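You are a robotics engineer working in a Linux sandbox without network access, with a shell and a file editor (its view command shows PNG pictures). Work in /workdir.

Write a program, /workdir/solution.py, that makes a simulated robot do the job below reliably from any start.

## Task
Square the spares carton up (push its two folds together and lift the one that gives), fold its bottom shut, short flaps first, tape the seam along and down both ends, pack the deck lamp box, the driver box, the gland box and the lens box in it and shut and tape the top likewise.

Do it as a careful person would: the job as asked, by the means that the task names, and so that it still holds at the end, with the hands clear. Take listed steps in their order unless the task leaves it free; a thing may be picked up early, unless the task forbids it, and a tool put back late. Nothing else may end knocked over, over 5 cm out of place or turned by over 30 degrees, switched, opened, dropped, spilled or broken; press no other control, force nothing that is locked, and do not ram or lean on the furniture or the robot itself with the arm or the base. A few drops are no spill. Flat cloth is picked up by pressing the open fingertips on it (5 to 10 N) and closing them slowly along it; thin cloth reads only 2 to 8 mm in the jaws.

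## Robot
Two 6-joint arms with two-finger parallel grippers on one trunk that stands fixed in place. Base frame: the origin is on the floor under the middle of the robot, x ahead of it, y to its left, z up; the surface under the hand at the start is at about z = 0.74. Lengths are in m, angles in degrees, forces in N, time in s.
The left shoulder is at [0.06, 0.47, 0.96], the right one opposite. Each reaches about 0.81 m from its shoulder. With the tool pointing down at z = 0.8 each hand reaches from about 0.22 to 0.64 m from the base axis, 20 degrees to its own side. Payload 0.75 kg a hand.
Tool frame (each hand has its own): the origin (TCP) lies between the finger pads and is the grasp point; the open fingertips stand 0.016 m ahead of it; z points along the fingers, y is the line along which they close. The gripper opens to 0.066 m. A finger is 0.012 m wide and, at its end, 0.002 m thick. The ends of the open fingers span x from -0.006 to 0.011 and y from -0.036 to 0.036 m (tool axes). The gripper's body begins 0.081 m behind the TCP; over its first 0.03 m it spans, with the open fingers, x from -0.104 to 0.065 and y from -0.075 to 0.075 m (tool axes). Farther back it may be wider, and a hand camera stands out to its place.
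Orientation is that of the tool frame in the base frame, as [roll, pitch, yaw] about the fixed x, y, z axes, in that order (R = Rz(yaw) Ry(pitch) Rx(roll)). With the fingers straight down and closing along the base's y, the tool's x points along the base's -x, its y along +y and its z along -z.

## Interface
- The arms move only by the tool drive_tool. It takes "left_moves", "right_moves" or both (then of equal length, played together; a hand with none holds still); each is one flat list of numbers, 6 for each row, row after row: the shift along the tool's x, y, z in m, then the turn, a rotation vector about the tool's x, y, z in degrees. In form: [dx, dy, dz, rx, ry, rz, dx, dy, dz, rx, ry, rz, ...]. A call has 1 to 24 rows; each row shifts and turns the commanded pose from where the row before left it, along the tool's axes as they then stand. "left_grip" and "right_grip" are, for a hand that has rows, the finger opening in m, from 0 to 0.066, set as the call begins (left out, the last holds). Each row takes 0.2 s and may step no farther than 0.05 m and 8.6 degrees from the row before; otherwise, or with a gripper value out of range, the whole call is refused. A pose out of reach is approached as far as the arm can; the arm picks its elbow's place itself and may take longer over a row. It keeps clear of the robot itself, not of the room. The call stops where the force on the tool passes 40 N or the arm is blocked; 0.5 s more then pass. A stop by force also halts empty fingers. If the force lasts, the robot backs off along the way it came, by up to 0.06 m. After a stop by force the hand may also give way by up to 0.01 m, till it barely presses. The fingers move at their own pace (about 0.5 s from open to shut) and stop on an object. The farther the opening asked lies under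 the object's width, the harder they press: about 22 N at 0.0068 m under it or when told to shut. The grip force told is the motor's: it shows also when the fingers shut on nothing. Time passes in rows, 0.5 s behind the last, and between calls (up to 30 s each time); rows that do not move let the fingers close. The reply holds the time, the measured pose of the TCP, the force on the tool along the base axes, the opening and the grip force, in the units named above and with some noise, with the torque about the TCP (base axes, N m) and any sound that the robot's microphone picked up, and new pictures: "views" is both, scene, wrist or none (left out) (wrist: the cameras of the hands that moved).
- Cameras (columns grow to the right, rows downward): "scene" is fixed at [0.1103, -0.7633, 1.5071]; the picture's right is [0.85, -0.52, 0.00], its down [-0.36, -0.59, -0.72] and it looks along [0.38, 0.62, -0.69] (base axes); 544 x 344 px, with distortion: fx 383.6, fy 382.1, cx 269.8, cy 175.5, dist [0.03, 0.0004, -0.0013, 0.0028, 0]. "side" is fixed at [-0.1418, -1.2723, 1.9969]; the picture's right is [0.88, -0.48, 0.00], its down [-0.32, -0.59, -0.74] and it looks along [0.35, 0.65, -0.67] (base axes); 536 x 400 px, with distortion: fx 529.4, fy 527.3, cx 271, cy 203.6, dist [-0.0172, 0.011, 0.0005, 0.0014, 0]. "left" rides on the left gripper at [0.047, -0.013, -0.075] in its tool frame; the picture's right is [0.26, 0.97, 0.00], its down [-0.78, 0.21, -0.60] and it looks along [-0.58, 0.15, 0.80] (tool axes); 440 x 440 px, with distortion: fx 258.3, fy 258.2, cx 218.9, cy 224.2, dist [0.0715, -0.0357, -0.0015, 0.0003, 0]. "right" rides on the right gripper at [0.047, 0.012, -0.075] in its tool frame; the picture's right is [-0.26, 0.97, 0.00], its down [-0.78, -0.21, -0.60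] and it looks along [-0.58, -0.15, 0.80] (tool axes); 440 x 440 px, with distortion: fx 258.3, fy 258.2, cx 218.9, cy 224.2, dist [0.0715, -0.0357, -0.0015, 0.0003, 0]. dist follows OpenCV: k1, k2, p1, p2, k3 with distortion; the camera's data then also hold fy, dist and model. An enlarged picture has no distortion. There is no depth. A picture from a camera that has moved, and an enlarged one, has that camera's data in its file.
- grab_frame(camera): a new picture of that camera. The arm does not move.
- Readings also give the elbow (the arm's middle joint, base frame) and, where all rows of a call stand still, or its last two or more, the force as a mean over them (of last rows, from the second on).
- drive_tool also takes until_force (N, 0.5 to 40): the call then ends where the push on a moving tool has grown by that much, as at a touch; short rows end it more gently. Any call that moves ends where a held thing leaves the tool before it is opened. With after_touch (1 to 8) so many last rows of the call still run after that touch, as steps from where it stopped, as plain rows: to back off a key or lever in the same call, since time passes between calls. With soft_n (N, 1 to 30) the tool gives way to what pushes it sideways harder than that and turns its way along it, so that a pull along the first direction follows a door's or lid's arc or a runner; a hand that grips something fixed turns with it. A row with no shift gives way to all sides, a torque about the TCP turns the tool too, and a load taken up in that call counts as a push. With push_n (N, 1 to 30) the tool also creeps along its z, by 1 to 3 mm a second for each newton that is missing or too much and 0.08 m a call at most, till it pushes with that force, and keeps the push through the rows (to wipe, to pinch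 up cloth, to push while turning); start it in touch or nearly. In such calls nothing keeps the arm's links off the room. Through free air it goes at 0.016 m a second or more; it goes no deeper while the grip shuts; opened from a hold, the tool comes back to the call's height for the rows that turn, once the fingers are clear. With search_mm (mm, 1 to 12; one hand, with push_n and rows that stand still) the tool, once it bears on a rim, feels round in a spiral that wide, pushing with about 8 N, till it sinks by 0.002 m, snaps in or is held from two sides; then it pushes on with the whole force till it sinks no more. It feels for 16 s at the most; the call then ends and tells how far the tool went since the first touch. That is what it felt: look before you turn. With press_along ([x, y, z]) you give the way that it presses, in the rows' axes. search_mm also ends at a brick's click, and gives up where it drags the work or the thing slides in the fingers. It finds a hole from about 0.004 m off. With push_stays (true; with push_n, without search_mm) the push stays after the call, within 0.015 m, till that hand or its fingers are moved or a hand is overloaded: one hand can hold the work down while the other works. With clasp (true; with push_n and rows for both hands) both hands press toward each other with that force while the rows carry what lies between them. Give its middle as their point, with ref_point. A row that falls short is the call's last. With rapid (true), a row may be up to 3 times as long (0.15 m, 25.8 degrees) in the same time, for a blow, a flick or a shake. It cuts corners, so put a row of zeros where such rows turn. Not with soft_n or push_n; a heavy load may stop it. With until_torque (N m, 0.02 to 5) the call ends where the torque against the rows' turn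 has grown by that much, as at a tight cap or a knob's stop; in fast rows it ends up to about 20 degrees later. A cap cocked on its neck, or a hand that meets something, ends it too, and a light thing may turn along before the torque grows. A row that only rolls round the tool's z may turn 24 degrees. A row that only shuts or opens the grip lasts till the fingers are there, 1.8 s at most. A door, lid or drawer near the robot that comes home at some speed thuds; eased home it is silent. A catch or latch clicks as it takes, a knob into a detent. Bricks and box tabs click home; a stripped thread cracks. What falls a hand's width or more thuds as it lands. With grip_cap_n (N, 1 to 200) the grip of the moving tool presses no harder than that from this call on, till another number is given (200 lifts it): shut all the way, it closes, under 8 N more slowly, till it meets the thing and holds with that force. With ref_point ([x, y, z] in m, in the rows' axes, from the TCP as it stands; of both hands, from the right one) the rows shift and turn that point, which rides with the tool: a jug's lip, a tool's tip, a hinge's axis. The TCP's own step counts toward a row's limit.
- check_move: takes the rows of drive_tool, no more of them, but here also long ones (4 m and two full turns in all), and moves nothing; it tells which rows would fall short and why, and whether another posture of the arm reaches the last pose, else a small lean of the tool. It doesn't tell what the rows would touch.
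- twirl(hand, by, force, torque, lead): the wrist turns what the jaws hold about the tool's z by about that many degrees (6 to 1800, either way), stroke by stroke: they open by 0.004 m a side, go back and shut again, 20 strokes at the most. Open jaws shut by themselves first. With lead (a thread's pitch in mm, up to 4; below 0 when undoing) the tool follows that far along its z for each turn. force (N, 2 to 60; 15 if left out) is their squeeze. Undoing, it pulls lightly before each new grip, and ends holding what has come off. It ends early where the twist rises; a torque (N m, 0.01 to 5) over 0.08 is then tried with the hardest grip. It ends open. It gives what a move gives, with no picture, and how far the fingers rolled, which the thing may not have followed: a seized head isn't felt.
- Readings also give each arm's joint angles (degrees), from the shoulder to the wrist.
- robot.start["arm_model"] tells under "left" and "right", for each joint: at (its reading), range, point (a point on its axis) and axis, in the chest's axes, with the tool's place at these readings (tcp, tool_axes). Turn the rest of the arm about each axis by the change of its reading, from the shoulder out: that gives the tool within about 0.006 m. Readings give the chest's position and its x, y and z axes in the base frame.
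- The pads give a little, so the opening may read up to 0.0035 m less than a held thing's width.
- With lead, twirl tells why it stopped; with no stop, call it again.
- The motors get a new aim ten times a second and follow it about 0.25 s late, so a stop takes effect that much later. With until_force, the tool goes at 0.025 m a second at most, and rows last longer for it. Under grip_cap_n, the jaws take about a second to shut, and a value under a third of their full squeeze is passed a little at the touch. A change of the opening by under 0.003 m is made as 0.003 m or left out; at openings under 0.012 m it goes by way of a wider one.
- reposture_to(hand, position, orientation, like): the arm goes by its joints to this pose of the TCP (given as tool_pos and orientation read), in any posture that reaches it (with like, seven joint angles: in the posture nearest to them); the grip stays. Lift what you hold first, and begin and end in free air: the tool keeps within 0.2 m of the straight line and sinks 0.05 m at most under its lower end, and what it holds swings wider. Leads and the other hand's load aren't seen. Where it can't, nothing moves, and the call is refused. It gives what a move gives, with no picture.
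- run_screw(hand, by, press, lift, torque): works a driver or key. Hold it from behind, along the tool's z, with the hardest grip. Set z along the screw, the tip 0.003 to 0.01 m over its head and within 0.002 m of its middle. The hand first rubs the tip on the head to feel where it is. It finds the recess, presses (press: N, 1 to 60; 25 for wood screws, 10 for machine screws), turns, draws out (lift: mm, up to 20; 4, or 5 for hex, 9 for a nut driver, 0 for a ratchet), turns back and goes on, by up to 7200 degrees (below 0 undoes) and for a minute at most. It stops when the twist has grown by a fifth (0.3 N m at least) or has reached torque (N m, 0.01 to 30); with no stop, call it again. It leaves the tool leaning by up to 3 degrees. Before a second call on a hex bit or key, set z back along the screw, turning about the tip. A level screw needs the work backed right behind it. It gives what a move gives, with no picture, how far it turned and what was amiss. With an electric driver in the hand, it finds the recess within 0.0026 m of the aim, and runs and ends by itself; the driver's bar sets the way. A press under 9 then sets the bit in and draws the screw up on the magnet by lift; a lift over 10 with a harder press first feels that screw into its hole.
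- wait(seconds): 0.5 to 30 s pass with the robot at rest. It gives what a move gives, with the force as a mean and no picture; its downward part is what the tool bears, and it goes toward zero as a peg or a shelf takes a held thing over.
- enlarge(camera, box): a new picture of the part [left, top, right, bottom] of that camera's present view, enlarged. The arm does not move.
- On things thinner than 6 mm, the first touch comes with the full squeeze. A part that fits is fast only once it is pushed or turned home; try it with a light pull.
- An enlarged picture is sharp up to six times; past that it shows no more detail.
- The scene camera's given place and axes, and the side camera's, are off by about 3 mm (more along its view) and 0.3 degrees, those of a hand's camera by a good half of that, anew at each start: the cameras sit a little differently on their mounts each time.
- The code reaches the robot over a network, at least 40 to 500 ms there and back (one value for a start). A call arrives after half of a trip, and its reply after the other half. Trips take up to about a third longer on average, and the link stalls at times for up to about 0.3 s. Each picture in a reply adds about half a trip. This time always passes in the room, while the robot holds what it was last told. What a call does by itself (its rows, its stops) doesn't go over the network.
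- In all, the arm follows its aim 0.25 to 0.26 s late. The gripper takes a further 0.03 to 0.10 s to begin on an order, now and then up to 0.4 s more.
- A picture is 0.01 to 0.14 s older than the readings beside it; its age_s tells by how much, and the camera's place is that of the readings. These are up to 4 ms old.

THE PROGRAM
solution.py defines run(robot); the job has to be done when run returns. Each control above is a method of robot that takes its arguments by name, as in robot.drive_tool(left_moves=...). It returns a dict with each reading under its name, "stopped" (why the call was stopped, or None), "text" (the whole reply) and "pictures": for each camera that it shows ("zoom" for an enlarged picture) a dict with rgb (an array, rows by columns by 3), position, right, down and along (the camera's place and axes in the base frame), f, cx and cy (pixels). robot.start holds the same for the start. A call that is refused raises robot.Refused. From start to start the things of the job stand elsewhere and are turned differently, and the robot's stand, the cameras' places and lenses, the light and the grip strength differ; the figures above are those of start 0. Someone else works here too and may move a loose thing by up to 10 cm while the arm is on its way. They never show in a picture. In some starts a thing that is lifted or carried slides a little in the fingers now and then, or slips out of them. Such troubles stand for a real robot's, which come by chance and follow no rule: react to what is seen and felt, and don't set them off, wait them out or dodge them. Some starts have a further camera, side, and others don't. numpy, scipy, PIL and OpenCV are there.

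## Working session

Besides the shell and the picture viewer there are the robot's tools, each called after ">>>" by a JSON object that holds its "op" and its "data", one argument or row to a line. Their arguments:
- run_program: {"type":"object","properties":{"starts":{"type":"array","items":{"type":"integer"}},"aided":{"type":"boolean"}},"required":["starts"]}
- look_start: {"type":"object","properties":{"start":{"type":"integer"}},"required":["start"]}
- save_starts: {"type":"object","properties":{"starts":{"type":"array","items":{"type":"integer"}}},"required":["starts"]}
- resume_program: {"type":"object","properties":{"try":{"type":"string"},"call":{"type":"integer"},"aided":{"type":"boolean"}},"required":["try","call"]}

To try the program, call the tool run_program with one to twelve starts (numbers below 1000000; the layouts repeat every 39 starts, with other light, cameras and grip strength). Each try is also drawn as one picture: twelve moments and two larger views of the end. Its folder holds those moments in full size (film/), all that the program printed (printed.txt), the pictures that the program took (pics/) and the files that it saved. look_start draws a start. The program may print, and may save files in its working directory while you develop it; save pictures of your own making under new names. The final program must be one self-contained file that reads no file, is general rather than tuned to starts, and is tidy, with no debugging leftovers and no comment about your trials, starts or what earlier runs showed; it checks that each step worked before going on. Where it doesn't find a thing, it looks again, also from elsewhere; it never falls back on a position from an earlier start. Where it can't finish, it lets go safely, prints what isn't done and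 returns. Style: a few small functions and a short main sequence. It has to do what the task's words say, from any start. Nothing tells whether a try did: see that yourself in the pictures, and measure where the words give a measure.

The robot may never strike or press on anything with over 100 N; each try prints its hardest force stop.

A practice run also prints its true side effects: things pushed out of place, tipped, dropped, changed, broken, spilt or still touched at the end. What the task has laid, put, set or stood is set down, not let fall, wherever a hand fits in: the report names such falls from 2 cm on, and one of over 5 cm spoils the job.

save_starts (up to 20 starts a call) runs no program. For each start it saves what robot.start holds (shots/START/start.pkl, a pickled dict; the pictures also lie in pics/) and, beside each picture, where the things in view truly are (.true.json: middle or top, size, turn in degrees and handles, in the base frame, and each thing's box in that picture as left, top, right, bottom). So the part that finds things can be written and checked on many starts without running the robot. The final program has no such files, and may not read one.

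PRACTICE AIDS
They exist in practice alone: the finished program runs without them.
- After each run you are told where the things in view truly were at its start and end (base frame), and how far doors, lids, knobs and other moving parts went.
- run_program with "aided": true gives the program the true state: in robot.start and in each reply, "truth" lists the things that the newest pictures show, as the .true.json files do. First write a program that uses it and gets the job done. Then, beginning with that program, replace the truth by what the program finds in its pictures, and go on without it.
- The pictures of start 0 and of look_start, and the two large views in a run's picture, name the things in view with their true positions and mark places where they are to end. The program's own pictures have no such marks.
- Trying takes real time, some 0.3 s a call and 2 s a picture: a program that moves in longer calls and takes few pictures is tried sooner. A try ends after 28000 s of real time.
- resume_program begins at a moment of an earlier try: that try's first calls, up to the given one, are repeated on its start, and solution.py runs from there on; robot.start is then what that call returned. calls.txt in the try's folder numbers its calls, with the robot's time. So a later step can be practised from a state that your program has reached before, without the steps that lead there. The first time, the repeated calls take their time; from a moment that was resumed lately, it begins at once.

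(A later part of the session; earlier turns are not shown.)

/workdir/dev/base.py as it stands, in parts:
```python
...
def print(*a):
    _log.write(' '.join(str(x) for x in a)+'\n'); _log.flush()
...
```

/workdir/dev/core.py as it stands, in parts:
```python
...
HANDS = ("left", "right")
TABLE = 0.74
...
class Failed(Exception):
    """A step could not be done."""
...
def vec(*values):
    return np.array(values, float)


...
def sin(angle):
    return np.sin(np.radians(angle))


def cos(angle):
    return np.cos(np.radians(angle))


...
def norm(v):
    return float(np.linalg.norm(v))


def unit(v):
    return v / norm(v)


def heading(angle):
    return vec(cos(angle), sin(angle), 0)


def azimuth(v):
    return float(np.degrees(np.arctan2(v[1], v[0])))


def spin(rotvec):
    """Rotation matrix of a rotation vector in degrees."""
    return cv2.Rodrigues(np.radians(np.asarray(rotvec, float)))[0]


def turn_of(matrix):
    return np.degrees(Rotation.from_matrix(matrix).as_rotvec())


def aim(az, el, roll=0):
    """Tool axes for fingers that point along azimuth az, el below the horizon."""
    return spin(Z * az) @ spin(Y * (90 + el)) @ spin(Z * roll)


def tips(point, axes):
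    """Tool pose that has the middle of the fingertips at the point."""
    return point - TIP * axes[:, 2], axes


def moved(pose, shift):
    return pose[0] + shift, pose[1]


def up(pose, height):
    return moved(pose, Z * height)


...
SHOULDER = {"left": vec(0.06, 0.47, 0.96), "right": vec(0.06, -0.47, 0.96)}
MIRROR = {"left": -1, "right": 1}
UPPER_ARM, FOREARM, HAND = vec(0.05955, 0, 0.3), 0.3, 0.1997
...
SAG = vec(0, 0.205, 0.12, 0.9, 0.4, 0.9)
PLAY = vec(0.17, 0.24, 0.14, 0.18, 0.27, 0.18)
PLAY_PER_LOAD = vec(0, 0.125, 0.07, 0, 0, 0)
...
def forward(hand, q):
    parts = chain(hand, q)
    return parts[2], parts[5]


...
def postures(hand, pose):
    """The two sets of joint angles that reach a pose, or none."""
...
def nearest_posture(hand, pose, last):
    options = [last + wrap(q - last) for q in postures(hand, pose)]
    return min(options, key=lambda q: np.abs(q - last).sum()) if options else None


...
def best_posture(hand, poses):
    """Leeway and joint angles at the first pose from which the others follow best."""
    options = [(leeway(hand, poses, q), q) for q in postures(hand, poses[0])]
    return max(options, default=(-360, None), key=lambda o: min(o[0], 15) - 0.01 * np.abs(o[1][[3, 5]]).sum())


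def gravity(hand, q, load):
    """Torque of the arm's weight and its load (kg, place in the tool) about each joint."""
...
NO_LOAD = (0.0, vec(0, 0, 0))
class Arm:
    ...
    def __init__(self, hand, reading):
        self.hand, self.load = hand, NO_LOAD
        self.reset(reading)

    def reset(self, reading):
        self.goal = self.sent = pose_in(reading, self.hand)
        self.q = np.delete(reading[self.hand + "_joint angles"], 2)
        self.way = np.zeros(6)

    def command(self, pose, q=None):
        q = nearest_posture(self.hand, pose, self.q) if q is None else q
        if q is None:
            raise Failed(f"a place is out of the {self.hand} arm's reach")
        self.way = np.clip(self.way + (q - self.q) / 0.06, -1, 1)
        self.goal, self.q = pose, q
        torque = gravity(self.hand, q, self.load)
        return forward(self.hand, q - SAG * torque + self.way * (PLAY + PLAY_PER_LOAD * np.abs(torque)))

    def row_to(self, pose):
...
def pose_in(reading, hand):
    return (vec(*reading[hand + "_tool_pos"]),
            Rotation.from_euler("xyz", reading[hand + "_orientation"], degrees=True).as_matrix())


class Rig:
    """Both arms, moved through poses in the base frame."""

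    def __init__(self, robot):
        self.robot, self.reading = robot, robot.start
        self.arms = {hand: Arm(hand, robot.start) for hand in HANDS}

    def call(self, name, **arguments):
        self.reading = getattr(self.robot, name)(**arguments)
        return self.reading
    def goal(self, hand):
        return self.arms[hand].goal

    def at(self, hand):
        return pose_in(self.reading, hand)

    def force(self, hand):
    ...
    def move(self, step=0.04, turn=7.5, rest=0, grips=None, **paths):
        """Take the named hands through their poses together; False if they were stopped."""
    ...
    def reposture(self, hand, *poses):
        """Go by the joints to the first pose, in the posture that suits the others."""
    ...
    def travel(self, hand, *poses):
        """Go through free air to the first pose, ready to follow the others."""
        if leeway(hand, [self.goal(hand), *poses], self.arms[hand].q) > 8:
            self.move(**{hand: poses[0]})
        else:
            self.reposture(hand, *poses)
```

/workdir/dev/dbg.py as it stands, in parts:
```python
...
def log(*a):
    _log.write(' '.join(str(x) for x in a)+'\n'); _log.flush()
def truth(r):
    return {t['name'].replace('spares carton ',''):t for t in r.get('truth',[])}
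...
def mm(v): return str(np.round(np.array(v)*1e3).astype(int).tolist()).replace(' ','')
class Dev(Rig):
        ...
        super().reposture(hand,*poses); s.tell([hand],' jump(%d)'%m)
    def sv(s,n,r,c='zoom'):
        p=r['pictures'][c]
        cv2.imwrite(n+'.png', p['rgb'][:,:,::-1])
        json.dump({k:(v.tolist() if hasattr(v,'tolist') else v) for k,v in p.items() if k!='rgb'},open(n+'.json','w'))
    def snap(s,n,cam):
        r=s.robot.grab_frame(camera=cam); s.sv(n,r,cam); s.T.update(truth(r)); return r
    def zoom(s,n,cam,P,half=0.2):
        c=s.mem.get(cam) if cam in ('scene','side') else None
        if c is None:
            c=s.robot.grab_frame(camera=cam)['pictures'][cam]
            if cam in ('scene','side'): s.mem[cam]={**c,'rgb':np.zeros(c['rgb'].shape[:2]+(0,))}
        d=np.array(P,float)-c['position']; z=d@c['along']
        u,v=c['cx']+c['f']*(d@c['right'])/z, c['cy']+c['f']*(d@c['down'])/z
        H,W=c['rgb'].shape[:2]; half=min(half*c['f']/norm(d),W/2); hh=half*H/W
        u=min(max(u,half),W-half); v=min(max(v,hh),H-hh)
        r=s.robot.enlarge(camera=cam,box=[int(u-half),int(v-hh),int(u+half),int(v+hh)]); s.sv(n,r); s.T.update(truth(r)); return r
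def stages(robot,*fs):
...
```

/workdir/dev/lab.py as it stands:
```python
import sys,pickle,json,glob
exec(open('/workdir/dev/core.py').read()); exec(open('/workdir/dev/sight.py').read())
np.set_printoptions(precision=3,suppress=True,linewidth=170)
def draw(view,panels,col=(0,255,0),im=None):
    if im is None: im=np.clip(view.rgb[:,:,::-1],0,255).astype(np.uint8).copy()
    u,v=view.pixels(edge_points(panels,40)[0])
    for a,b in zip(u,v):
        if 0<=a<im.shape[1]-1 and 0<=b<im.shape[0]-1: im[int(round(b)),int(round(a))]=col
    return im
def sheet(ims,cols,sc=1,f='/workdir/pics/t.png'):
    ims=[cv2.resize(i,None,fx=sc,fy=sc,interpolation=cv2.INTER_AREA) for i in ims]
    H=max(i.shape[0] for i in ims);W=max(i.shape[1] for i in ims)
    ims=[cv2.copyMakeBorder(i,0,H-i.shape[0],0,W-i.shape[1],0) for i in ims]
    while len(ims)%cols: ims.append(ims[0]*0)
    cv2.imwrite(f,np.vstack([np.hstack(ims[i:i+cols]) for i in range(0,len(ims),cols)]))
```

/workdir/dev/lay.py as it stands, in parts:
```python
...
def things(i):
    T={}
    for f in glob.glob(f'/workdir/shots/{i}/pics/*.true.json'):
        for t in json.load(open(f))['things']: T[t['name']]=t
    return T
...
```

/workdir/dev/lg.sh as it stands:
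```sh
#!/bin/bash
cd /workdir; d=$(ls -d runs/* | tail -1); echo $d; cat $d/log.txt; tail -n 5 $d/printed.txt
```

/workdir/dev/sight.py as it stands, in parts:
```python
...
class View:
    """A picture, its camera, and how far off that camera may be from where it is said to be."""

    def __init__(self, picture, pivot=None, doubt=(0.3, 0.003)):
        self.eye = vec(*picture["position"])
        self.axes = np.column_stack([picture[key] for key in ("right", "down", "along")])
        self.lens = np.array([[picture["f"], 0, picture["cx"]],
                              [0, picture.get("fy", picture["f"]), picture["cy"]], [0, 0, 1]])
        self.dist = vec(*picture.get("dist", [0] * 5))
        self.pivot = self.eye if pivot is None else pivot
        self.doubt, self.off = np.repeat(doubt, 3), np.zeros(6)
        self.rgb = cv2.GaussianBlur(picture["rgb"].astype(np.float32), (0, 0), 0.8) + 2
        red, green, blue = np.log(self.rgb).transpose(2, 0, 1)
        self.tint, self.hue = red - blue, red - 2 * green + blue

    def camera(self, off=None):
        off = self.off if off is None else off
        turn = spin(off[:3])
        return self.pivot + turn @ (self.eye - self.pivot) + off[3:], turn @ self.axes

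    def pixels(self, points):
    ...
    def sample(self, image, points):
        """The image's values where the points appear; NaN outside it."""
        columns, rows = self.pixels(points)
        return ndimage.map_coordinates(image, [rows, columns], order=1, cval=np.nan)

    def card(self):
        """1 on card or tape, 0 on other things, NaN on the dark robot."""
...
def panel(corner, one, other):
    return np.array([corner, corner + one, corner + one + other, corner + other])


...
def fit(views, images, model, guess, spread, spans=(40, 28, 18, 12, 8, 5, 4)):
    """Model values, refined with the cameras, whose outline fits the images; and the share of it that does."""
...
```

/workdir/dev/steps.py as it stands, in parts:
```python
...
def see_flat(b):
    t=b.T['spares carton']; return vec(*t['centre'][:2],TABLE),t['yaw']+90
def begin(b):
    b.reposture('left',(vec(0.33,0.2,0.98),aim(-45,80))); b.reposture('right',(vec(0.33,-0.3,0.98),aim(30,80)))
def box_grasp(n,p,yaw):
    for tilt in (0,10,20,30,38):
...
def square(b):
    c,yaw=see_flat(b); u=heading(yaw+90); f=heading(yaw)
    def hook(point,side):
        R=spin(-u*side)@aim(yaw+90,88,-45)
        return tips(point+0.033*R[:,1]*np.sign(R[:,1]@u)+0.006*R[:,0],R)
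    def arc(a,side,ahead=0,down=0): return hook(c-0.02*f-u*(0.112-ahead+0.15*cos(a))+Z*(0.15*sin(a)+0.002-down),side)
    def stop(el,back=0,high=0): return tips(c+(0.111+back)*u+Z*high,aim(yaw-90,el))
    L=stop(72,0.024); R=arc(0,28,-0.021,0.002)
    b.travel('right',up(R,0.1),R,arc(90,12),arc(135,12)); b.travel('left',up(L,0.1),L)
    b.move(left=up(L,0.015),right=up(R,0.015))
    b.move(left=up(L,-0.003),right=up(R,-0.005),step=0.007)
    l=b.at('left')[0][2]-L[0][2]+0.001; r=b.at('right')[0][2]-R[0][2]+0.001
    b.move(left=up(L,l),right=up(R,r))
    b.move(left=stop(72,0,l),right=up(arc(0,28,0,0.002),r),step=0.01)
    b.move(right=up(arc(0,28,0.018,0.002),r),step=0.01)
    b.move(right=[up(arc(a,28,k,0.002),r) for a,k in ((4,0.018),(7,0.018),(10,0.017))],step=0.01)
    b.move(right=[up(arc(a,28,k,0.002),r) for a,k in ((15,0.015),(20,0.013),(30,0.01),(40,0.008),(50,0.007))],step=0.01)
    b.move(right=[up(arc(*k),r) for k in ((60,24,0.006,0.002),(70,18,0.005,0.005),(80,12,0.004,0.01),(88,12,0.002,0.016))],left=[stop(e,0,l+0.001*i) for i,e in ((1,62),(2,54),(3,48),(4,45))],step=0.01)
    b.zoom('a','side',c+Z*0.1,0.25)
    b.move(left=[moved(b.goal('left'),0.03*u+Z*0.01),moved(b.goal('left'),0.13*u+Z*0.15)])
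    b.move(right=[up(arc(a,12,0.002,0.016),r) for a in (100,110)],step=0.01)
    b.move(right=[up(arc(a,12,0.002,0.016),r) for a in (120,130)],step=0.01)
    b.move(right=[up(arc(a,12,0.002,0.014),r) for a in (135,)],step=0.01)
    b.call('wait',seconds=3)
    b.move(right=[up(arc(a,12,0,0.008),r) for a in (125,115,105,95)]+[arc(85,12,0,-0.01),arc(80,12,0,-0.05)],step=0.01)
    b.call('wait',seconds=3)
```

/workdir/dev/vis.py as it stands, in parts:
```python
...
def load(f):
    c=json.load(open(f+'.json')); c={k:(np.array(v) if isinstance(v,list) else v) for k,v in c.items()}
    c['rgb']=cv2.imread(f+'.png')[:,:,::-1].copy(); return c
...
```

```bash
cat > /tmp/c4.py <<'E'
import sys; sys.path.insert(0,'/workdir/dev')
exec(open('/workdir/dev/lab.py').read())
np.set_printoptions(precision=1,suppress=True,linewidth=190)
C=pickle.load(open('/tmp/cal.pkl','rb'))
from lay import things
def solve(D,c0,use):
    h=D[0]['hand']
    sig=np.r_[0.3,[0.9,0.7,0.7,2.5,2.5,2.5],[0.006 if 'base' in use else 1e-6]*3,[0.003 if 'mount' in use else 1e-6]*3,[0.3 if 'mount' in use else 1e-6]*3,[0.5 if 'flex' in use else 1e-6]*4,[0.5 if 'tilt' in use else 1e-6]*2,0.005 if 'scale' in use else 1e-6]
    def res(y,raw=False):
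        x=y*sig; o=[y]; T=spin(Z*x[0]); z=x[1:7]; RR=[]
        for d in D:
            tau=gravity(h,d['q'],NO_LOAD)
            p0,R0=forward(h,d['q']); p1,R1=forward(h,d['q']+z+np.r_[0,x[16:20]*tau[1:5],0]); B=spin(vec(x[20],x[21],0)); p1=SHOULDER[h]+B@(p1-SHOULDER[h])+x[7:10]+R1@x[10:13]; R1=B@R1@spin(x[13:16]); E=R1@R0.T
            w=d['pose'][0]-HAND*d['pose'][1][:,2]; M=spin(d['off'][:3])
            seen=w+M.T@(c0-w-d['off'][3:]); cam=p0+R0@vec(0.047,0,-0.075); seen=cam+(seen-cam)*(1+x[22])
            r=np.r_[turn_of(E@M.T@T.T)/0.5,(p1+E@(seen-p0)-c0)/0.002]; RR.append(r)
            o.append(r/(1+r@r/16)**0.25)
        return np.array(RR) if raw else np.concatenate(o)
    y=least_squares(res,np.zeros(len(sig))).x; r=res(y,True); x=y*sig
    print('  %-22s rot %.2f pos %.1f'%(use,np.median(np.linalg.norm(r[:,:3],axis=1))*0.5,np.median(np.linalg.norm(r[:,3:],axis=1))*2),x[1:7],x[7:10]*1e3,x[10:13]*1e3,x[13:16],x[16:22],'%.3f'%x[22])
for s in (10,24,35):
    t=things(s)['spares carton']; c0=vec(*t['centre'][:2],TABLE)+0.075*heading(t['yaw'])
    for h in HANDS:
        D=[c for c in C if c['s']==s and c['quality']>0.93 and c['hand']==h]; print(s,h)
        for use in ('','mount scale','base mount scale','base mount flex scale'): solve(D,c0,use)
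E
python3 /tmp/c4.py; python3 -c "
import pickle
for i in (10,24):
    s=pickle.load(open(f'/workdir/shots/{i}/start.pkl','rb')); print([j['point'] for j in s['arm_model']['left']['joints']][:3] if 'joints' in s['arm_model']['left'] else s['arm_model']['left'], s['chest position'])"
```

```text
10 left
                         rot 0.61 pos 1.8 [ 0.7 -0.1  0.4 -1.5 -1.3  0.9] [-0.  0.  0.] [-0. -0. -0.] [ 0. -0. -0.] [ 0.  0.  0.  0. -0.  0.] -0.000
  mount scale            rot 0.55 pos 1.1 [ 0.8  0.2 -0.  -1.5 -1.2  1. ] [ 0. -0. -0.] [ 0.5 -0.4 -1.5] [ 0.2 -0.2 -0. ] [-0.  0.  0. -0.  0. -0.] -0.000
  base mount scale       rot 0.55 pos 1.1 [ 0.7  0.1  0.1 -1.5 -1.2  1. ] [-0.4 -0.6 -0.7] [ 0.6 -0.4 -1.7] [ 0.2 -0.2 -0. ] [ 0.  0.  0. -0. -0. -0.] -0.000
  base mount flex scale  rot 0.55 pos 1.0 [ 0.7 -0.2  0.  -1.6 -1.2  1. ] [-0.2 -1.1 -1.1] [ 0.7 -0.4 -2. ] [ 0.2 -0.2 -0. ] [ 0.   0.   0.  -0.1  0.  -0. ] -0.000
10 right
                         rot 0.73 pos 4.2 [-1.8  0.8 -1.3  3.5  3.2 -0.9] [ 0.  0. -0.] [-0.  0.  0.] [-0.  0.  0.] [-0. -0. -0. -0.  0. -0.] 0.000
  mount scale            rot 0.58 pos 2.5 [-1.8 -0.2 -0.8  3.5  3.2 -0.5] [0. 0. 0.] [-1.8  1.   4.1] [-0.3  0.1 -0. ] [-0.  0. -0. -0.  0.  0.] 0.004
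  base mount scale       rot 0.55 pos 1.6 [-0.8 -0.6 -0.3  3.6  3.2 -0.3] [ 8.2 -3.5 -3.4] [-0.7  1.3  1.7] [-0.4  0.  -0. ] [-0. -0. -0. -0. -0. -0.] -0.000
  base mount flex scale  rot 0.47 pos 1.7 [-0.8 -0.2 -0.2  3.5  3.3 -0.3] [ 7.2 -4.1 -1.9] [-1.1  1.2  2.6] [-0.4  0.  -0. ] [-0.1 -0.1  0.1  0.1 -0.  -0. ] 0.001
24 left
                         rot 0.66 pos 1.9 [-0.6 -0.4  0.3  2.8 -0.8 -4. ] [-0.  0. -0.] [-0. -0. -0.] [ 0. -0.  0.] [ 0.  0.  0. -0.  0. -0.] -0.000
  mount scale            rot 0.53 pos 1.7 [-0.6 -0.2 -0.   2.7 -0.7 -3.8] [-0.  0. -0.] [-0.9 -0.3 -1.8] [ 0.3 -0.   0.1] [ 0.  0.  0. -0.  0. -0.] -0.001
  base mount scale       rot 0.34 pos 1.5 [-0.7 -0.5 -0.2  2.7 -0.7 -3.9] [-4.8  2.6 -4.2] [-1.  -0.6  0.8] [ 0.  -0.1  0.1] [ 0. -0.  0. -0.  0.  0.] 0.001
  base mount flex scale  rot 0.34 pos 1.4 [-0.7 -0.7 -0.2  2.7 -0.7 -3.9] [-4.7  2.5 -4. ] [-1.  -0.6  0.7] [ 0.1 -0.1  0.1] [ 0.  -0.   0.1 -0.  -0.  -0. ] 0.001
24 right
                         rot 0.48 pos 2.2 [-0.9 -0.4  0.4  2.6 -0.5 -1.4] [-0. -0.  0.] [ 0.  0. -0.] [-0. -0. -0.] [-0. -0.  0.  0. -0.  0.] -0.000
  mount scale            rot 0.54 pos 1.9 [-0.9  0.1  0.1  2.6 -0.4 -1.3] [-0. -0. -0.] [ 0.7  0.6 -1.8] [-0.1 -0.1 -0. ] [-0.  0. -0.  0. -0.  0.] -0.002
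  base mount scale       rot 0.48 pos 1.7 [-0.9 -0.1  0.1  2.6 -0.4 -1.3] [-0.6 -0.5 -1.8] [ 0.9  0.8 -1.9] [-0.1 -0.1 -0. ] [-0.  0.  0.  0. -0.  0.] -0.002
  base mount flex scale  rot 0.46 pos 1.7 [-0.9  0.2 -0.   2.6 -0.4 -1.3] [-1.3 -0.8  0.1] [ 0.5  0.7 -0.8] [-0.1 -0.  -0. ] [-0.   0.   0.3  0.3 -0.   0. ] -0.001
35 left
                         rot 0.77 pos 2.6 [-0.3 -0.5  0.5 -0.2  1.6 -3.9] [ 0. -0.  0.] [ 0.  0. -0.] [-0. -0. -0.] [ 0. -0.  0.  0.  0. -0.] -0.000
  mount scale            rot 0.65 pos 1.5 [-0.3  0.3 -0.2 -0.1  1.6 -4.2] [ 0. -0.  0.] [ 3.4  0.7 -0.8] [-0.4 -0.3  0.1] [ 0.  0.  0. -0.  0. -0.] -0.005
  base mount scale       rot 0.68 pos 1.4 [-0.2  0.4 -0.1 -0.1  1.6 -4.2] [ 2.7 -1.2  1.2] [ 3.2  0.4 -1.6] [-0.4 -0.3  0.1] [ 0.  0. -0.  0.  0. -0.] -0.006
  base mount flex scale  rot 0.67 pos 1.4 [-0.2  0.  -0.1 -0.1  1.6 -4.2] [ 2.9 -1.8  0.6] [ 3.5  0.3 -2.1] [-0.4 -0.3  0.1] [ 0.  0. -0.  0.  0. -0.] -0.006
35 right
                         rot 1.20 pos 4.2 [ 2.1 -0.1  0.4 -3.5 -2.3 -3.4] [-0. -0.  0.] [-0.  0. -0.] [-0. -0.  0.] [ 0.  0. -0.  0. -0.  0.] -0.000
  mount scale            rot 1.28 pos 2.9 [ 2.2  0.4  0.2 -3.6 -2.4 -2.8] [-0. -0. -0.] [-1.2  2.4 -2.4] [-0.2 -0.  -0. ] [ 0.  0.  0.  0. -0.  0.] -0.005
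  base mount scale       rot 1.27 pos 2.4 [ 0.9  0.6 -0.4 -3.7 -2.1 -3.2] [-8.9  5.1 -1.8] [-1.3  2.3 -2.6] [ 0.   0.1 -0. ] [ 0. -0.  0.  0.  0.  0.] -0.003
  base mount flex scale  rot 1.10 pos 2.4 [ 0.9  0.  -0.3 -3.7 -2.2 -3.2] [-7.4  6.5 -0.5] [-0.8  2.2 -2. ] [-0.1  0.2 -0. ] [0.1 0.1 1.  0.6 0.  0. ] -0.003
{'at': [51.99, 17.15, 0.0, 73.06, 0.0, 90.44, 51.83], 'range': [[-175.0, 175.0], [-104.0, 70.0], [0.0, 0.0], [2.0, 178.0], [-175.0, 175.0], [-105.0, 126.0], [-175.0, 175.0]], 'point': [[0.06, 0.47, -0.048], [0.06, 0.47, 0.0], [0.06, 0.47, 0.0], [0.1495, 0.3555, 0.2691], [0.2727, 0.1979, 0.2683], [0.3343, 0.1191, 0.268], [0.3335, 0.12, 0.1632]], 'axis': [[0.0, 0.0, -1.0], [0.7879, 0.6158, 0.0], [0.0, 0.0, 0.0], [0.7879, 0.6158, 0.0], [-0.6158, 0.7879, 0.0038], [0.7879, 0.6158, 0.0], [0.0071, -0.009, 0.9999]], 'slides': [False, False, False, False, False, False, False], 'tcp': [0.3329, 0.1209, 0.0682], 'tool_axes': [[-1.0, 0.0019, 0.0063], [0.002, 1.0, 0.009], [-0.0063, 0.009, -0.9999]]} [0.0, 0.0001, 0.9601]
{'at': [61.53, 24.36, 0.0, 57.3, 0.06, 99.07, 61.53], 'range': [[-175.0, 175.0], [-104.0, 70.0], [0.0, 0.0], [2.0, 178.0], [-175.0, 175.0], [-105.0, 126.0], [-175.0, 175.0]], 'point': [[0.06, 0.47, -0.0481], [0.06, 0.47, 0.0], [0.06, 0.47, 0.0], [0.1448, 0.3135, 0.2487], [0.2392, 0.1396, 0.2777], [0.2863, 0.0526, 0.2922], [0.2856, 0.0537, 0.1875]], 'axis': [[0.0, 0.0, -1.0], [0.8791, 0.4767, 0.0], [0.0, 0.0, 0.0], [0.8791, 0.4767, 0.0], [-0.4716, 0.8698, -0.145], [0.8792, 0.4765, -0.001], [0.0069, -0.0107, 0.9999]], 'slides': [False, False, False, False, False, False, False], 'tcp': [0.285, 0.0547, 0.0925], 'tool_axes': [[-1.0, -0.0007, 0.0061], [-0.0006, 0.9999, 0.0107], [-0.0062, 0.0107, -0.9999]]} [0.0001, -0.0002, 0.96]
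```

```bash
cd /workdir; python3 - <<'E'
s=open('dev/core.py').read()
s=s.replace('''        self.hand, self.load = hand, NO_LOAD
        self.reset(reading)

    def reset(self, reading):
        self.goal = self.sent = pose_in(reading, self.hand)
        self.q = np.delete(reading[self.hand + "_joint angles"], 2)
        self.way = np.zeros(6)

    def command(self, pose, q=None):
        q = nearest_posture(self.hand, pose, self.q) if q is None else q
''','''        self.hand, self.load, self.errors = hand, NO_LOAD, np.zeros(12)
        self.reset(reading)

    def reset(self, reading):
        self.sent, self.goal = pose_in(reading, self.hand), self.truly(reading)
        self.q = joints_in(reading, self.hand) + self.errors[:6]
        self.way = np.zeros(6)

    def truly(self, reading):
        return corrected(self.hand, joints_in(reading, self.hand), self.errors, pose_in(reading, self.hand))

    def command(self, pose, q=None):
        q = nearest_posture(self.hand, pose, self.q) if q is None else q
''')
s=s.replace('''        return forward(self.hand, q - SAG * torque + self.way * (PLAY + PLAY_PER_LOAD * np.abs(torque)))
''','''        lead = self.way * (PLAY + PLAY_PER_LOAD * np.abs(torque)) - SAG * torque
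        return moved(forward(self.hand, q + lead - self.errors[:6]), -self.errors[6:9])
''')
s=s.replace('''class Rig:
''','''def joints_in(reading, hand):
    return np.delete(reading[hand + "_joint angles"], 2)


def corrected(hand, q, errors, pose):
    """Where something on the hand truly is, given the errors of the joints' zeros and of the arm's place."""
    read, true = forward(hand, q), forward(hand, q + errors[:6])
    turn = true[1] @ read[1].T
    return true[0] + errors[6:9] + turn @ (pose[0] - read[0]), turn @ pose[1]


class Rig:
''')
s=s.replace("        return pose_in(self.reading, hand)\n","        return self.arms[hand].truly(self.reading)\n")
s+='''
    def look(self, camera):
        """A new picture, with its camera where it truly is."""
        view = View(self.robot.grab_frame(camera=camera)["pictures"][camera])
        if camera in HANDS:
            view.mount(camera, joints_in(self.reading, camera))
            view.correct(self.arms[camera].errors)
        return view
'''
open('dev/core.py','w').write(s)
s=open('dev/sight.py').read()
s=s.replace('''    def __init__(self, picture, pivot=None, doubt=(0.3, 0.003)):
''','''    def __init__(self, picture):
''')
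s=s.replace('''        self.pivot = self.eye if pivot is None else pivot
        self.doubt, self.off = np.repeat(doubt, 3), np.zeros(6)
''','''        self.hand, self.doubt, self.off = None, np.repeat((0.4, 0.003), 3), np.zeros(6)
''')
s=s.replace('''    def camera(self, off=None):
        off = self.off if off is None else off
        turn = spin(off[:3])
        return self.pivot + turn @ (self.eye - self.pivot) + off[3:], turn @ self.axes
''','''    def mount(self, hand, q):
        self.hand, self.q, self.read = hand, q, (self.eye, self.axes)

    def correct(self, errors):
        eye, self.axes = corrected(self.hand, self.q, errors, self.read)
        self.eye, self.off = eye + self.axes @ errors[9:], np.zeros(6)

    def camera(self, off=None):
        off = self.off if off is None else off
        return self.eye + off[3:], spin(off[:3]) @ self.axes
''')
open('dev/sight.py','w').write(s)
E
cat > dev/survey.py <<'E'


# ------------------------------------------------------------------ survey

LONG, SHORT, TALL, FLAP = 0.22, 0.15, 0.102, 0.076
ERROR_SIZES = vec(0.9, 0.6, 0.6, 2.7, 2.7, 2.7, 0.005, 0.005, 0.003, 0.0018, 0.0018, 0.0018)
HOME = {"left": (vec(0.33, 0.28, 1.0), aim(-40, 80)), "right": (vec(0.33, -0.36, 1.0), aim(20, 80))}


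def flat_model(place):
    """The flat carton; its place is that of the middle of its lower long wall."""
    middle, f, u = vec(*place[:2], TABLE), heading(place[2]), heading(place[2] + 90)
    return np.array([panel(middle - half * f + start * u + low * Z, 2 * half * f, length * u + rise * Z)
                     for half, start, low, length, rise in (
                         (0.127, -0.108, 0.002, 0.216, 0), (0.123, -0.036, 0.0105, 0.142, -0.005),
                         (0.127, -0.258, 0.011, 0.216, 0.002), (0.123, -0.256, 0.006, 0.142, -0.005),
                         (0.05, -0.261, 0.007, 0.372, -0.003))])


def flat_middle(place):
    return vec(*place[:2], TABLE) - 0.075 * heading(place[2] + 90)


def plan(views, images, height, cell):
    """The images as seen from above on a level, and the places of the cells."""
    places = np.stack(np.meshgrid(np.arange(0.05, 0.8, cell), np.arange(-0.9, 0.45, cell), TABLE + height), -1)[:, :, 0]
    values = np.array([view.sample(image, places) for view, image in zip(views, images)])
    known = np.isfinite(values).sum(0)
    return np.where(known, np.nansum(values, 0) / np.maximum(known, 1), np.nan), places


def find_patch(seen, places, size, yaws):
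    """Middle and turn of the rectangle that best fits what is seen from above."""
    cell = places[0, 1, 0] - places[0, 0, 0]
    half = int(0.8 * max(size) / cell)
    x, y = np.meshgrid(*[np.arange(-half, half + 1) * cell] * 2)
    best = (-np.inf,)
    for yaw in yaws:
        beyond = np.maximum(np.abs(x * cos(yaw) + y * sin(yaw)) - size[0] / 2,
                            np.abs(y * cos(yaw) - x * sin(yaw)) - size[1] / 2)
        kernel = (beyond < 0) * 2.0 - (beyond < 0.2 * min(size))
        score = cv2.filter2D(np.nan_to_num(seen - 0.5), -1, kernel / (beyond < 0).sum())
        best = max(best, (score.max(), *places.reshape(-1, 3)[score.argmax()][:2], yaw))
    return vec(*best[1:])


def spot_flat(views):
    rough = find_patch(*plan(views, [view.card() for view in views], 0.01, 0.01), (0.25, 0.37), range(-48, 60, 6))
    return rough + 0.075 * heading(rough[2] + 90)


def viewing_pose(hand, target, az, el, roll, distance):
    """Tool pose from which the hand's camera sees the target, above the fingers, from that direction."""
    sight = vec(-0.7, -0.15 * MIRROR[hand], 0.7)
    axes = aim(az, el, roll) @ spin(unit(np.cross(sight, Z)) * np.degrees(np.arccos(unit(sight)[2])))
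    return target - axes @ (unit(sight) * distance + vec(0.047, 0.012 * MIRROR[hand], -0.075)), axes


def viewpoints(hand, target, count):
    """Poses in free air that see the target with the wrist in the most different postures."""
    options = []
    for turn, el, roll, distance in itertools.product((-50, -25, 0, 25, 50), (42, 58, 75), range(-135, 225, 45),
                                                      (0.36, 0.44, 0.52)):
        pose = viewing_pose(hand, target, azimuth(target - SHOULDER[hand]) + turn, el, roll, distance)
        wrist = pose[0] - HAND * pose[1][:, 2]
        room, q = best_posture(hand, [pose])
        if room > 10 and abs(q[4]) > 20 and min(pose[0][2] + 0.06, wrist[2]) > 0.99 and 0.22 < pose[0][0] < 0.47 > wrist[0]:
            options.append((np.r_[q, distance * 500, el], pose))
    chosen = [min(options, key=lambda o: o[0][6] - o[0][7])]
    while len(chosen) < count:
        chosen.append(max(options, key=lambda o: min(norm((o[0] - c[0])[3:6] * (1, 1.5, 0.7)) for c in chosen)
                          - 0.6 * o[0][6] + o[0][7]))
    return [pose for _, pose in sorted(chosen, key=lambda o: o[0][5])]


def arm_errors(views, place):
    """Errors of both arms, and the flat carton's place, that make the views fitted to it agree."""
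    middle, sizes = flat_middle(place), np.concatenate([ERROR_SIZES, ERROR_SIZES, (0.05, 0.05, 10)])
    seen = [view.camera() for view in views]

    def misfit(x):
        values, parts = x * sizes, [x]
        for view, (eye, axes) in zip(views, seen):
            view.correct(values[:12] if view.hand == "left" else values[12:24])
            turn = view.axes @ axes.T
            error = np.concatenate([turn_of(turn @ spin(-Z * values[26])) / 0.6,
                                    (view.eye + turn @ (middle - eye) - flat_middle(place + values[24:])) / 0.0015])
            parts.append(error / (1 + error @ error / 12) ** 0.25)
        return np.concatenate(parts)

    x = least_squares(misfit, np.zeros(27)).x
    agreeing = np.linalg.norm(misfit(x)[27:].reshape(-1, 6), axis=1) < 4
    return (x * sizes)[:12], (x * sizes)[12:24], place + (x * sizes)[24:], agreeing


def loose_fit(view, place):
    """Fit a view of an uncalibrated hand to the flat carton."""
    view.doubt, image, tries = np.repeat((4, 0.02), 3), view.card(), []
    for guess in (place, spot_flat([view])):
        eye, axes = view.camera(np.zeros(6))
        turn = spin(Z * (place[2] - guess[2]))
        shift = flat_middle(place) + turn @ (eye - flat_middle(guess)) - eye
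        view.off = np.concatenate([turn_of(turn), shift])
        tries.append((fit([view], [image], flat_model, place, np.full(3, 1e-6))[1] - 0.01 * len(tries), view.off))
    quality, view.off = max(tries, key=lambda t: t[0])
    view.doubt = np.repeat((0.5, 0.002), 3)
    return quality


def calibrate(rig):
    """Find the flat carton and, from pictures of it, how far the arms truly are from their readings."""
    for hand in HANDS:
        rig.reposture(hand, HOME[hand])
    for _ in range(3):
        rig.reposture("right", viewing_pose("right", vec(0.38, -0.28, TABLE), 20, 75, 0, 0.5))
        views = [rig.look("right"), rig.look("scene")]
        place, views = spot_flat(views), []
        for hand in ("right", "left"):
            for pose in viewpoints(hand, flat_middle(place), 6):
                rig.reposture(hand, pose)
                views.append(rig.look(hand))
            rig.reposture(hand, HOME[hand])
        good = [view for view in views if loose_fit(view, place) > 0.85]
        *errors, place, agreeing = arm_errors(good, place)
        if all(sum(view.hand == hand for view in itertools.compress(good, agreeing)) >= 4 for hand in HANDS):
            for hand, values in zip(HANDS, errors):
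                rig.arms[hand].errors = values
                rig.arms[hand].reset(rig.reading, keep_command=True)
            return place
    raise Failed("the flat carton wasn't found")
E
python3 - <<'E'
s=open('/workdir/dev/core.py').read()
s=s.replace('''    def reset(self, reading):
        self.sent, self.goal = pose_in(reading, self.hand), self.truly(reading)
''','''    def reset(self, reading, keep_command=False):
        self.sent, self.goal = self.sent if keep_command else pose_in(reading, self.hand), self.truly(reading)
''')
open('/workdir/dev/core.py','w').write(s)
s=open('/workdir/dev/lab.py').read()
s=s.replace("exec(open('/workdir/dev/sight.py').read())","exec(open('/workdir/dev/sight.py').read()); exec(open('/workdir/dev/survey.py').read()); sys.path.insert(0,'/workdir/dev'); from lay import things")
open('/workdir/dev/lab.py','w').write(s)
E
cat > /tmp/c.py <<'E'
exec(open('/workdir/dev/lab.py').read())
import time
np.set_printoptions(precision=1,suppress=True,linewidth=170)
for tgt in (vec(0.28,-0.3,TABLE),vec(0.52,-0.38,TABLE),vec(0.45,-0.14,TABLE)):
    for h in HANDS:
        t0=time.time(); P=viewpoints(h,tgt,6); print(h,[tuple(best_posture(h,[p])[1][3:].astype(int).tolist()) for p in P],[round(norm(p[0]-tgt),2) for p in P],round(time.time()-t0,1))
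print(viewing_pose("right", vec(0.38, -0.28, TABLE), 20, 75, 0, 0.5)[0]*1e3,best_posture('right',[viewing_pose("right", vec(0.38, -0.28, TABLE), 20, 75, 0, 0.5)]))
rng=np.random.default_rng(0)
for s in (10,24,35):
    D=pickle.load(open(f'/workdir/runs/033_start{s}/cal.pkl','rb')); t=D[0]['T']['spares carton']; g=vec(*t['centre'][:2],t['yaw']+90)
    for rep in range(2):
        V=[]
        for k in list(rng.choice(30,6,replace=False))+list(30+rng.choice(30,6,replace=False)):
            v=View(D[k]['pic']); v.mount(D[k]['hand'],D[k]['q']); V.append(v)
        t0=time.time(); place=spot_flat(V[:1]); Q=[loose_fit(v,place) for v in V]
        a,b,p,ag=arm_errors([v for v,q in zip(V,Q) if q>0.85],place)
        print(s,(place-g)*(1e3,1e3,1),(p-g)*(1e3,1e3,1),np.round(np.array(Q)*100),ag*1,round(time.time()-t0,1)); print('    ',a[:6],a[6:]*1e3,b[:6],b[6:]*1e3)
E
python3 /tmp/c.py
```

```text
left [(2, -30, -154), (-38, 61, -89), (-121, -26, -48), (161, -36, 13), (58, 67, 49), (108, 29, 56)] [0.35, 0.27, 0.27, 0.27, 0.27, 0.27] 0.0
right [(-65, 64, -96), (-137, -58, -33), (-6, 101, -29), (138, -29, 28), (62, 78, 53), (54, 38, 111)] [0.27, 0.35, 0.27, 0.27, 0.27, 0.27] 0.1
left [(-88, 47, -53), (124, 37, 12), (152, -25, 21), (53, 20, 58), (40, -23, 106), (20, -35, 158)] [0.35, 0.35, 0.43, 0.35, 0.35, 0.43] 0.0
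right [(7, 24, -157), (-46, 105, -55), (-151, 42, -22), (-163, -40, 10), (119, -47, 59), (59, 43, 60)] [0.35, 0.27, 0.27, 0.43, 0.35, 0.27] 0.1
left [(-36, 35, -131), (-152, 28, -26), (138, 61, -13), (37, 97, 27), (133, -43, 35), (15, 39, 129)] [0.27, 0.27, 0.35, 0.27, 0.27, 0.27] 0.0
right [(-65, 23, -97), (-48, 107, -61), (-155, 23, -1), (20, 111, 23), (120, -45, 56), (71, 55, 67)] [0.27, 0.27, 0.27, 0.27, 0.35, 0.27] 0.1
[ 260.9 -320.9 1133.7] (np.float64(-0.005760546541196732), array([ 27. ,  -3. ,  84.9,  15. , 126. ,  11.5]))
10 [ 10. -20.   0.] [-3.8 -0.6 -0.2] [100.  95.  98.  99.  98.  99.  99.  99.  98.  98.  62.  98.] [1 1 1 1 1 1 1 1 1 1 1] 2.9
     [ 0.8  0.1  0.1 -1.5 -1.2  0.6] [-3.7  0.4 -0.1  0.6  1.  -0.6] [-1.3 -0.  -0.3  3.6  3.2 -0.6] [ 3.9 -0.5 -0.9  1.1 -0.6  0.2]
10 [20.  0.  0.] [-2.  -0.8 -0.4] [ 98. 100.  95.  98. 100.  98.  94.  99.  99.  99.  98.  99.] [1 1 1 1 1 1 1 1 1 1 1 1] 3.1
     [ 0.7  0.1 -0.1 -1.7 -1.2  0.6] [-4.   0.6 -0.7  0.4  1.2 -0.3] [-1.4 -0.5 -0.2  3.6  3.3 -0.6] [ 4.2 -0.6 -2.9  1.  -0.5  0.8]
24 [  4.2 -26.4   3. ] [ 2.8 -3.6  0.6] [98. 98. 96. 98. 99. 98. 98. 98. 98. 97. 98. 98.] [1 1 1 1 1 1 1 1 1 1 1 1] 3.1
     [-0.8 -0.1 -0.8  2.9 -0.7 -3.8] [-0.5  1.7 -4.3 -1.4  1.2  1.3] [-1.1  0.  -0.1  2.4 -0.4 -1.6] [ 0.5 -1.9  0.3 -0.2 -0.5 -1.1]
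24 [  4.2 -16.4   3. ] [ 4.8 -2.1  0. ] [98. 96. 97. 99. 98. 99. 93. 94. 95. 97. 98. 98.] [1 1 1 1 1 1 1 1 1 1 1 1] 2.8
     [-0.8 -0.2 -0.5  2.8 -0.7 -4.1] [-0.7  0.6 -2.6 -0.1  1.   0.9] [-1.2 -0.1 -0.   2.6 -0.4 -1.4] [ 0.7 -0.8 -0.3 -0.2 -0.  -0.3]
35 [ 3. 35. -4.] [ 2.2 -0.9  0.3] [99. 99. 94. 99. 99. 92. 98. 98. 97. 98. 98. 94.] [0 1 0 1 0 1 1 1 1 1 1 1] 3.5
     [-0.3  0.2 -0.  -0.2  1.7 -4.1] [ 2.8 -1.4  1.7  1.5 -0.4 -2.3] [ 1.2  0.9 -0.5 -3.9 -1.9 -3.2] [-2.7  1.8  0.4  2.5  1.4 -0.4]
35 [-7. 15. -4.] [2.2 1.6 0.5] [99. 89. 99. 99. 96. 56. 97. 96. 98. 99. 99. 99.] [1 1 1 1 1 1 1 1 1 1 1] 3.2
     [-0.3 -0.   0.2 -0.   1.6 -3.9] [ 3.1  1.5  1.8  1.5 -0.6 -1.3] [ 1.3  0.3 -1.1 -3.1 -1.6 -3.6] [-3.2 -1.4 -1.5 -0.1  0.2 -0.3]
```

```bash
cd /workdir; sed -i 's/vec(0.38, -0.28, TABLE), 20, 75, 0, 0.5)/vec(0.38, -0.28, TABLE), 20, 66, 0, 0.47)/; s/axis=1) < 4$/axis=1) < 5/' dev/survey.py
cat > dev/mk.sh <<'E'
#!/bin/bash
cd /workdir; (cat dev/core.py dev/sight.py dev/survey.py dev/steps.py dev/dbg.py; cat) > solution.py; python3 -m py_compile solution.py
E
python3 - <<'E'
s=open('/workdir/dev/steps.py').read()
s=s.replace("""    b.reposture('left',(vec(0.33,0.2,0.98),aim(-45,80))); b.reposture('right',(vec(0.33,-0.3,0.98),aim(30,80)))
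""","""    b.quiet=True; p=calibrate(b); b.quiet=False
    c,yaw=see_flat(b); log('flat err',mm(p[:2]-c[:2]),round(p[2]-yaw,1))
    for h in HANDS: log(h,b.arms[h].errors[:6].round(1),mm(b.arms[h].errors[6:]))
""")
open('/workdir/dev/steps.py','w').write(s)
s=open('/workdir/dev/dbg.py').read()
s=s.replace("""    def sv(s,n,r,c='zoom'):""","""    def look(s,camera):
        r=s.robot.grab_frame(camera=camera); s.T.update(truth(r)); s.n+=1
        v=View(r['pictures'][camera]); q=None
        if camera in HANDS: q=joints_in(s.reading,camera); v.mount(camera,q); v.correct(s.arms[camera].errors)
        pickle.dump(dict(cam=camera,pic=r['pictures'][camera],q=q,errors=None if q is None else s.arms[camera].errors,T=s.T,n=s.n,mem=s.mem),open('look%03d.pkl'%s.n,'wb'))
        return v
    def sv(s,n,r,c='zoom'):""")
s=s.replace("r=s.robot.grab_frame(camera=cam); s.sv(n,r,cam);","r=s.robot.grab_frame(camera=cam); s.n+=1; s.sv(n,r,cam);")
s=s.replace("            c=s.robot.grab_frame(camera=cam)['pictures'][cam]\n","            c=s.robot.grab_frame(camera=cam)['pictures'][cam]; s.n+=1\n")
s=s.replace("int(v+hh)]); s.sv(n,r);","int(v+hh)]); s.n+=1; s.sv(n,r);")
open('/workdir/dev/dbg.py','w').write(s)
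E
sed -i "s/    b.zoom('a','side',c+Z\*0.1,0.25)//" dev/steps.py
echo "def run(robot): stages(robot,begin,park_boxes,drag_flat,square)" | dev/mk.sh
```

```text
(no output)
```

>>> {"op": "run_program", "data": {
  "starts": [10],
  "aided": true
}}

```text
start 10: the program ran to its end; ended at 135 s after 73 calls; force stops 0; side effects: none; picture: runs/034_start10/film.png
truly, at the start (base frame, m): spares carton middle [0.38, -0.175, 0.742], turned -90.0 degrees; deck lamp box middle [0.283, 0.039, 0.761], turned -50.0 degrees; spares carton inside top [0.335, -0.175, 0.818], turned -90.0 degrees; driver box middle [0.468, 0.174, 0.755], turned -34.0 degrees; gland box middle [0.332, 0.234, 0.756], turned 122.0 degrees; lens box middle [0.59, 0.064, 0.753], turned 79.0 degrees; spares carton left bottom flap middle [0.295, -0.14, 0.748], turned to 0.0 degrees (shut 90.0, open 0.0); spares carton left wall middle [0.38, -0.14, 0.748], turned to 2.0 degrees (shut 90.0, open 0.0); spares carton front bottom flap middle [0.291, -0.175, 0.742], turned to 0.0 degrees (shut 90.0, open 0.0); spares carton left top flap middle [0.465, -0.14, 0.748], turned to 0.0 degrees (shut 90.0, open 0.0); spares carton back bottom flap middle [0.291, -0.325, 0.751], turned to 0.0 degrees (shut 90.0, open 0.0); spares carton front top flap middle [0.469, -0.175, 0.742], turned to 0.0 degrees (shut 90.0, open 0.0); spares carton back wall middle [0.38, -0.325, 0.751], turned to 178.0 degrees (shut 90.0, open 0.0); spares carton right bottom flap middle [0.295, -0.36, 0.744], turned to -0.0 degrees (shut 90.0, open 0.0); spares carton right wall middle [0.38, -0.36, 0.744], turned to 2.0 degrees (shut 90.0, open 0.0); spares carton back top flap middle [0.469,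 -0.325, 0.751], turned to 0.0 degrees (shut 90.0, open 0.0)
truly, at the end (base frame, m): spares carton middle [0.368, -0.029, 0.742], turned -83.0 degrees; deck lamp box middle [0.472, 0.281, 0.761], turned -90.0 degrees; spares carton inside top [0.324, -0.035, 0.818], turned -83.0 degrees; driver box middle [0.381, 0.28, 0.755], turned -91.0 degrees; gland box middle [0.292, 0.279, 0.756], turned 0.0 degrees; lens box middle [0.59, 0.064, 0.753], turned 79.0 degrees; spares carton back wall middle [0.369, -0.035, 0.895], turned to 92.1 degrees (shut 90.0, open 0.0); spares carton right wall middle [0.382, -0.143, 0.819], turned to 87.9 degrees (shut 90.0, open 0.0); spares carton left wall middle [0.355, 0.079, 0.819], turned to 87.9 degrees (shut 90.0, open 0.0); spares carton back top flap middle [0.457, -0.024, 0.895], turned to 0.0 degrees (shut 90.0, open 0.0); spares carton back bottom flap middle [0.281, -0.045, 0.895], turned to 0.0 degrees (shut 90.0, open 0.0); spares carton right top flap middle [0.467, -0.132, 0.818], turned to 0.0 degrees (shut 90.0, open 0.0); spares carton right bottom flap middle [0.298, -0.153, 0.818], turned to -0.0 degrees (shut 90.0, open 0.0); spares carton left bottom flap middle [0.271, 0.069, 0.819], turned to 0.0 degrees (shut 90.0, open 0.0); spares carton left top flap middle [0.439, 0.09, 0.819], turned to 0.0 degrees (shut 90.0, open 0.0); spares carton front top flap middle [0.457, -0.018, 0.742], turned to 0.2 degrees (shut 90.0, open 0.0)
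truly, parts that move: spares carton left bottom flap turns from 90 (shut) to 0 (open) degrees: 0 at the start, 0 to 0 on the way, 0 at the end; spares carton left wall turns from 90 (shut) to 0 (open) degrees: 2 at the start, 2 to 135 on the way, 87.9 at the end; spares carton front bottom flap turns from 90 (shut) to 0 (open) degrees: 0 at the start, 0 to 0 on the way, 0 at the end; spares carton left top flap turns from 90 (shut) to 0 (open) degrees: 0 at the start, 0 to 0 on the way, 0 at the end; spares carton back bottom flap turns from 90 (shut) to 0 (open) degrees: 0 at the start, 0 to 0 on the way, 0 at the end; spares carton front top flap turns from 90 (shut) to 0 (open) degrees: 0 at the start, 0 to 0.2 on the way, 0.2 at the end; spares carton back wall turns from 90 (shut) to 0 (open) degrees: 178 at the start, 45 to 178 on the way, 92.1 at the end; spares carton right bottom flap turns from 90 (shut) to 0 (open) degrees: -0 at the start, -0 to -0 on the way, -0 at the end
```

```bash
cd /workdir; dev/lg.sh | awk '/== park/{p=1} /== drag/{p=0} !p'
```

```text
runs/034_start10
== begin after call 0 t 0.0
flat err [-1,0] -0.1
left [ 0.6  0.2  0.  -1.6 -1.2  0.6] [-4,-1,0,0,1,-1]
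right [-1.5 -0.1 -0.7  3.5  3.4 -0.8] [4,1,-3,1,-2,1]
== drag_flat after call 51 t 92.3
#52 R[378,-212,848] e[0,-1,1] F[-3,-2,0]  |  c[0.38,-0.175,0.742] y-90 t0
#53 R[380,-210,779] e[2,0,2] F[1,1,2]  |  c[0.38,-0.175,0.742] y-90 t0
#54 R[382,-208,768] e[3,2,9] F[-7,-6,17]  |  c[0.382,-0.173,0.742] y-90 t0
#55 R[374,-66,767] e[5,0,8] F[-2,-7,9]  |  c[0.368,-0.035,0.742] y-84 t0
#56 R[368,-65,859] e[0,0,0] F[0,-1,-3]  |  c[0.365,-0.036,0.742] y-83 t0
== square after call 56 t 99.9
#57 jump(-1) R[395,-297,868] e[1,2,1] F[4,3,0]  |  c[0.365,-0.036,0.742] y-83 t0
#58 L[348,102,857] e[0,-1,1] F[-2,3,1]  |  c[0.365,-0.036,0.742] y-83 t0
#59 L[347,102,771] e[-1,-1,1] F[0,-1,2] R[394,-300,782] e[0,-1,0] F[0,-1,0]  |  c[0.365,-0.036,0.742] y-83 t0
#60 L[347,102,757] e[-1,-1,5] F[-8,8,11] R[395,-300,766] e[1,-1,3] F[-4,-4,7]  |  c[0.365,-0.036,0.742] y-83 t0
#61 L[346,102,757] e[-2,-1,0] F[1,-2,-4] R[393,-300,766] e[-1,-1,-1] F[0,1,-2]  |  c[0.365,-0.036,0.742] y-83 t0
#62 L[351,80,758] e[0,1,0] F[-4,5,2] R[390,-280,766] e[-1,-2,-1] F[-3,-2,2]  |  c[0.364,-0.037,0.742] y-83 t0
#63 R[391,-271,766] e[2,-10,-1] F[-3,-12,6]  |  c[0.365,-0.035,0.742] y-83 t0
#64 R[389,-269,789] e[0,-10,-4] F[1,-9,-2]  |  c[0.365,-0.034,0.748] y-83 t3
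#65 R[385,-221,880] e[1,-3,-2] F[0,-4,-3]  | rw 48 c[0.366,-0.036,0.744] y-83 t1
#66 L[354,88,757] e[4,2,-1] F[1,1,1] R[383,-131,905] e[2,0,8] F[-5,-6,8]  | rw 90 c[0.368,-0.036,0.745] y-82 t2
#67 L[335,213,905] e[1,-1,-3] F[4,-1,-3]  | rw 88 c[0.369,-0.035,0.742] y-83 t0
#68 R[376,-74,894] e[3,1,6] F[-2,-4,4]  | rw 111 c[0.369,-0.035,0.742] y-83 t0
#69 R[369,-31,864] e[1,-1,1] F[-2,-7,1]  | rw 133 c[0.369,-0.035,0.742] y-83 t0
#70 R[369,-22,860] e[2,-1,5] F[-2,-8,5]  | rw 135 c[0.369,-0.029,0.742] y-83 t0
#71 wait | rw 135 c[0.369,-0.028,0.742] y-83 t0
#72 R[384,-154,962] e[1,0,0] F[0,0,-4]  | rw 88 c[0.368,-0.029,0.742] y-83 t0
#73 wait | rw 88 c[0.368,-0.029,0.742] y-83 t0
```

```bash
cd /workdir; cat >> dev/steps.py <<'E'
def clasp_poses(M,yaw,turn,gap,pitch,lift=0):
    u=heading(yaw+90); Q=spin(u*turn)
    return {h:tips(M-MIRROR[h]*u*gap/2+Z*lift,Q@aim(yaw+90*MIRROR[h],pitch)) for h in HANDS}
def both(L): return {h:[p[h] for p in L] for h in HANDS}
def stand_up(b):
    t=b.T['spares carton']; yaw=t['yaw']+90; c=vec(*t['centre'][:2],TABLE); u=heading(yaw+90); f=heading(yaw)
    c=c-u*0.095*cos(b.T['right wall']['now'])
    M=c+Z*0.095; G=0.2
    pre=clasp_poses(M,yaw,-90,0.28,15,0.12); wide=clasp_poses(M,yaw,-90,0.26,15); shut=clasp_poses(M,yaw,-90,G,15)
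    lifted=[clasp_poses(M,yaw,t,G,15,l) for t,l in ((-90,0.03),(-75,0.06),(-60,0.08),(-45,0.08),(-30,0.08),(-15,0.07),(0,0.05))]
    down=clasp_poses(M,yaw,0,G,15,0.033); free=clasp_poses(M,yaw,0,0.27,15,0.033)
    for h in ('right','left'):
        b.move(**{h:up(b.goal(h),0.03)}); b.travel(h,pre[h],wide[h],*[p[h] for p in lifted],down[h],free[h])
    b.move(**wide); b.move(**clasp_poses(M,yaw,-90,0.226,15),step=0.01); b.move(**shut,step=0.006)
    b.move(**both(lifted[:1]),step=0.02)
    b.move(**both(lifted[1:]),step=0.02,turn=5)
    b.zoom('a','side',M,0.3)
    b.move(**down,step=0.01); b.move(**free,step=0.01)
    b.zoom('b','side',M,0.3)
    for k,v in b.T.items():
        if 'carton' in k or 'wall' in k: log(k,v['centre'])
E
echo "def run(robot): stages(robot,stand_up)" | dev/mk.sh
```

```text
(no output)
```

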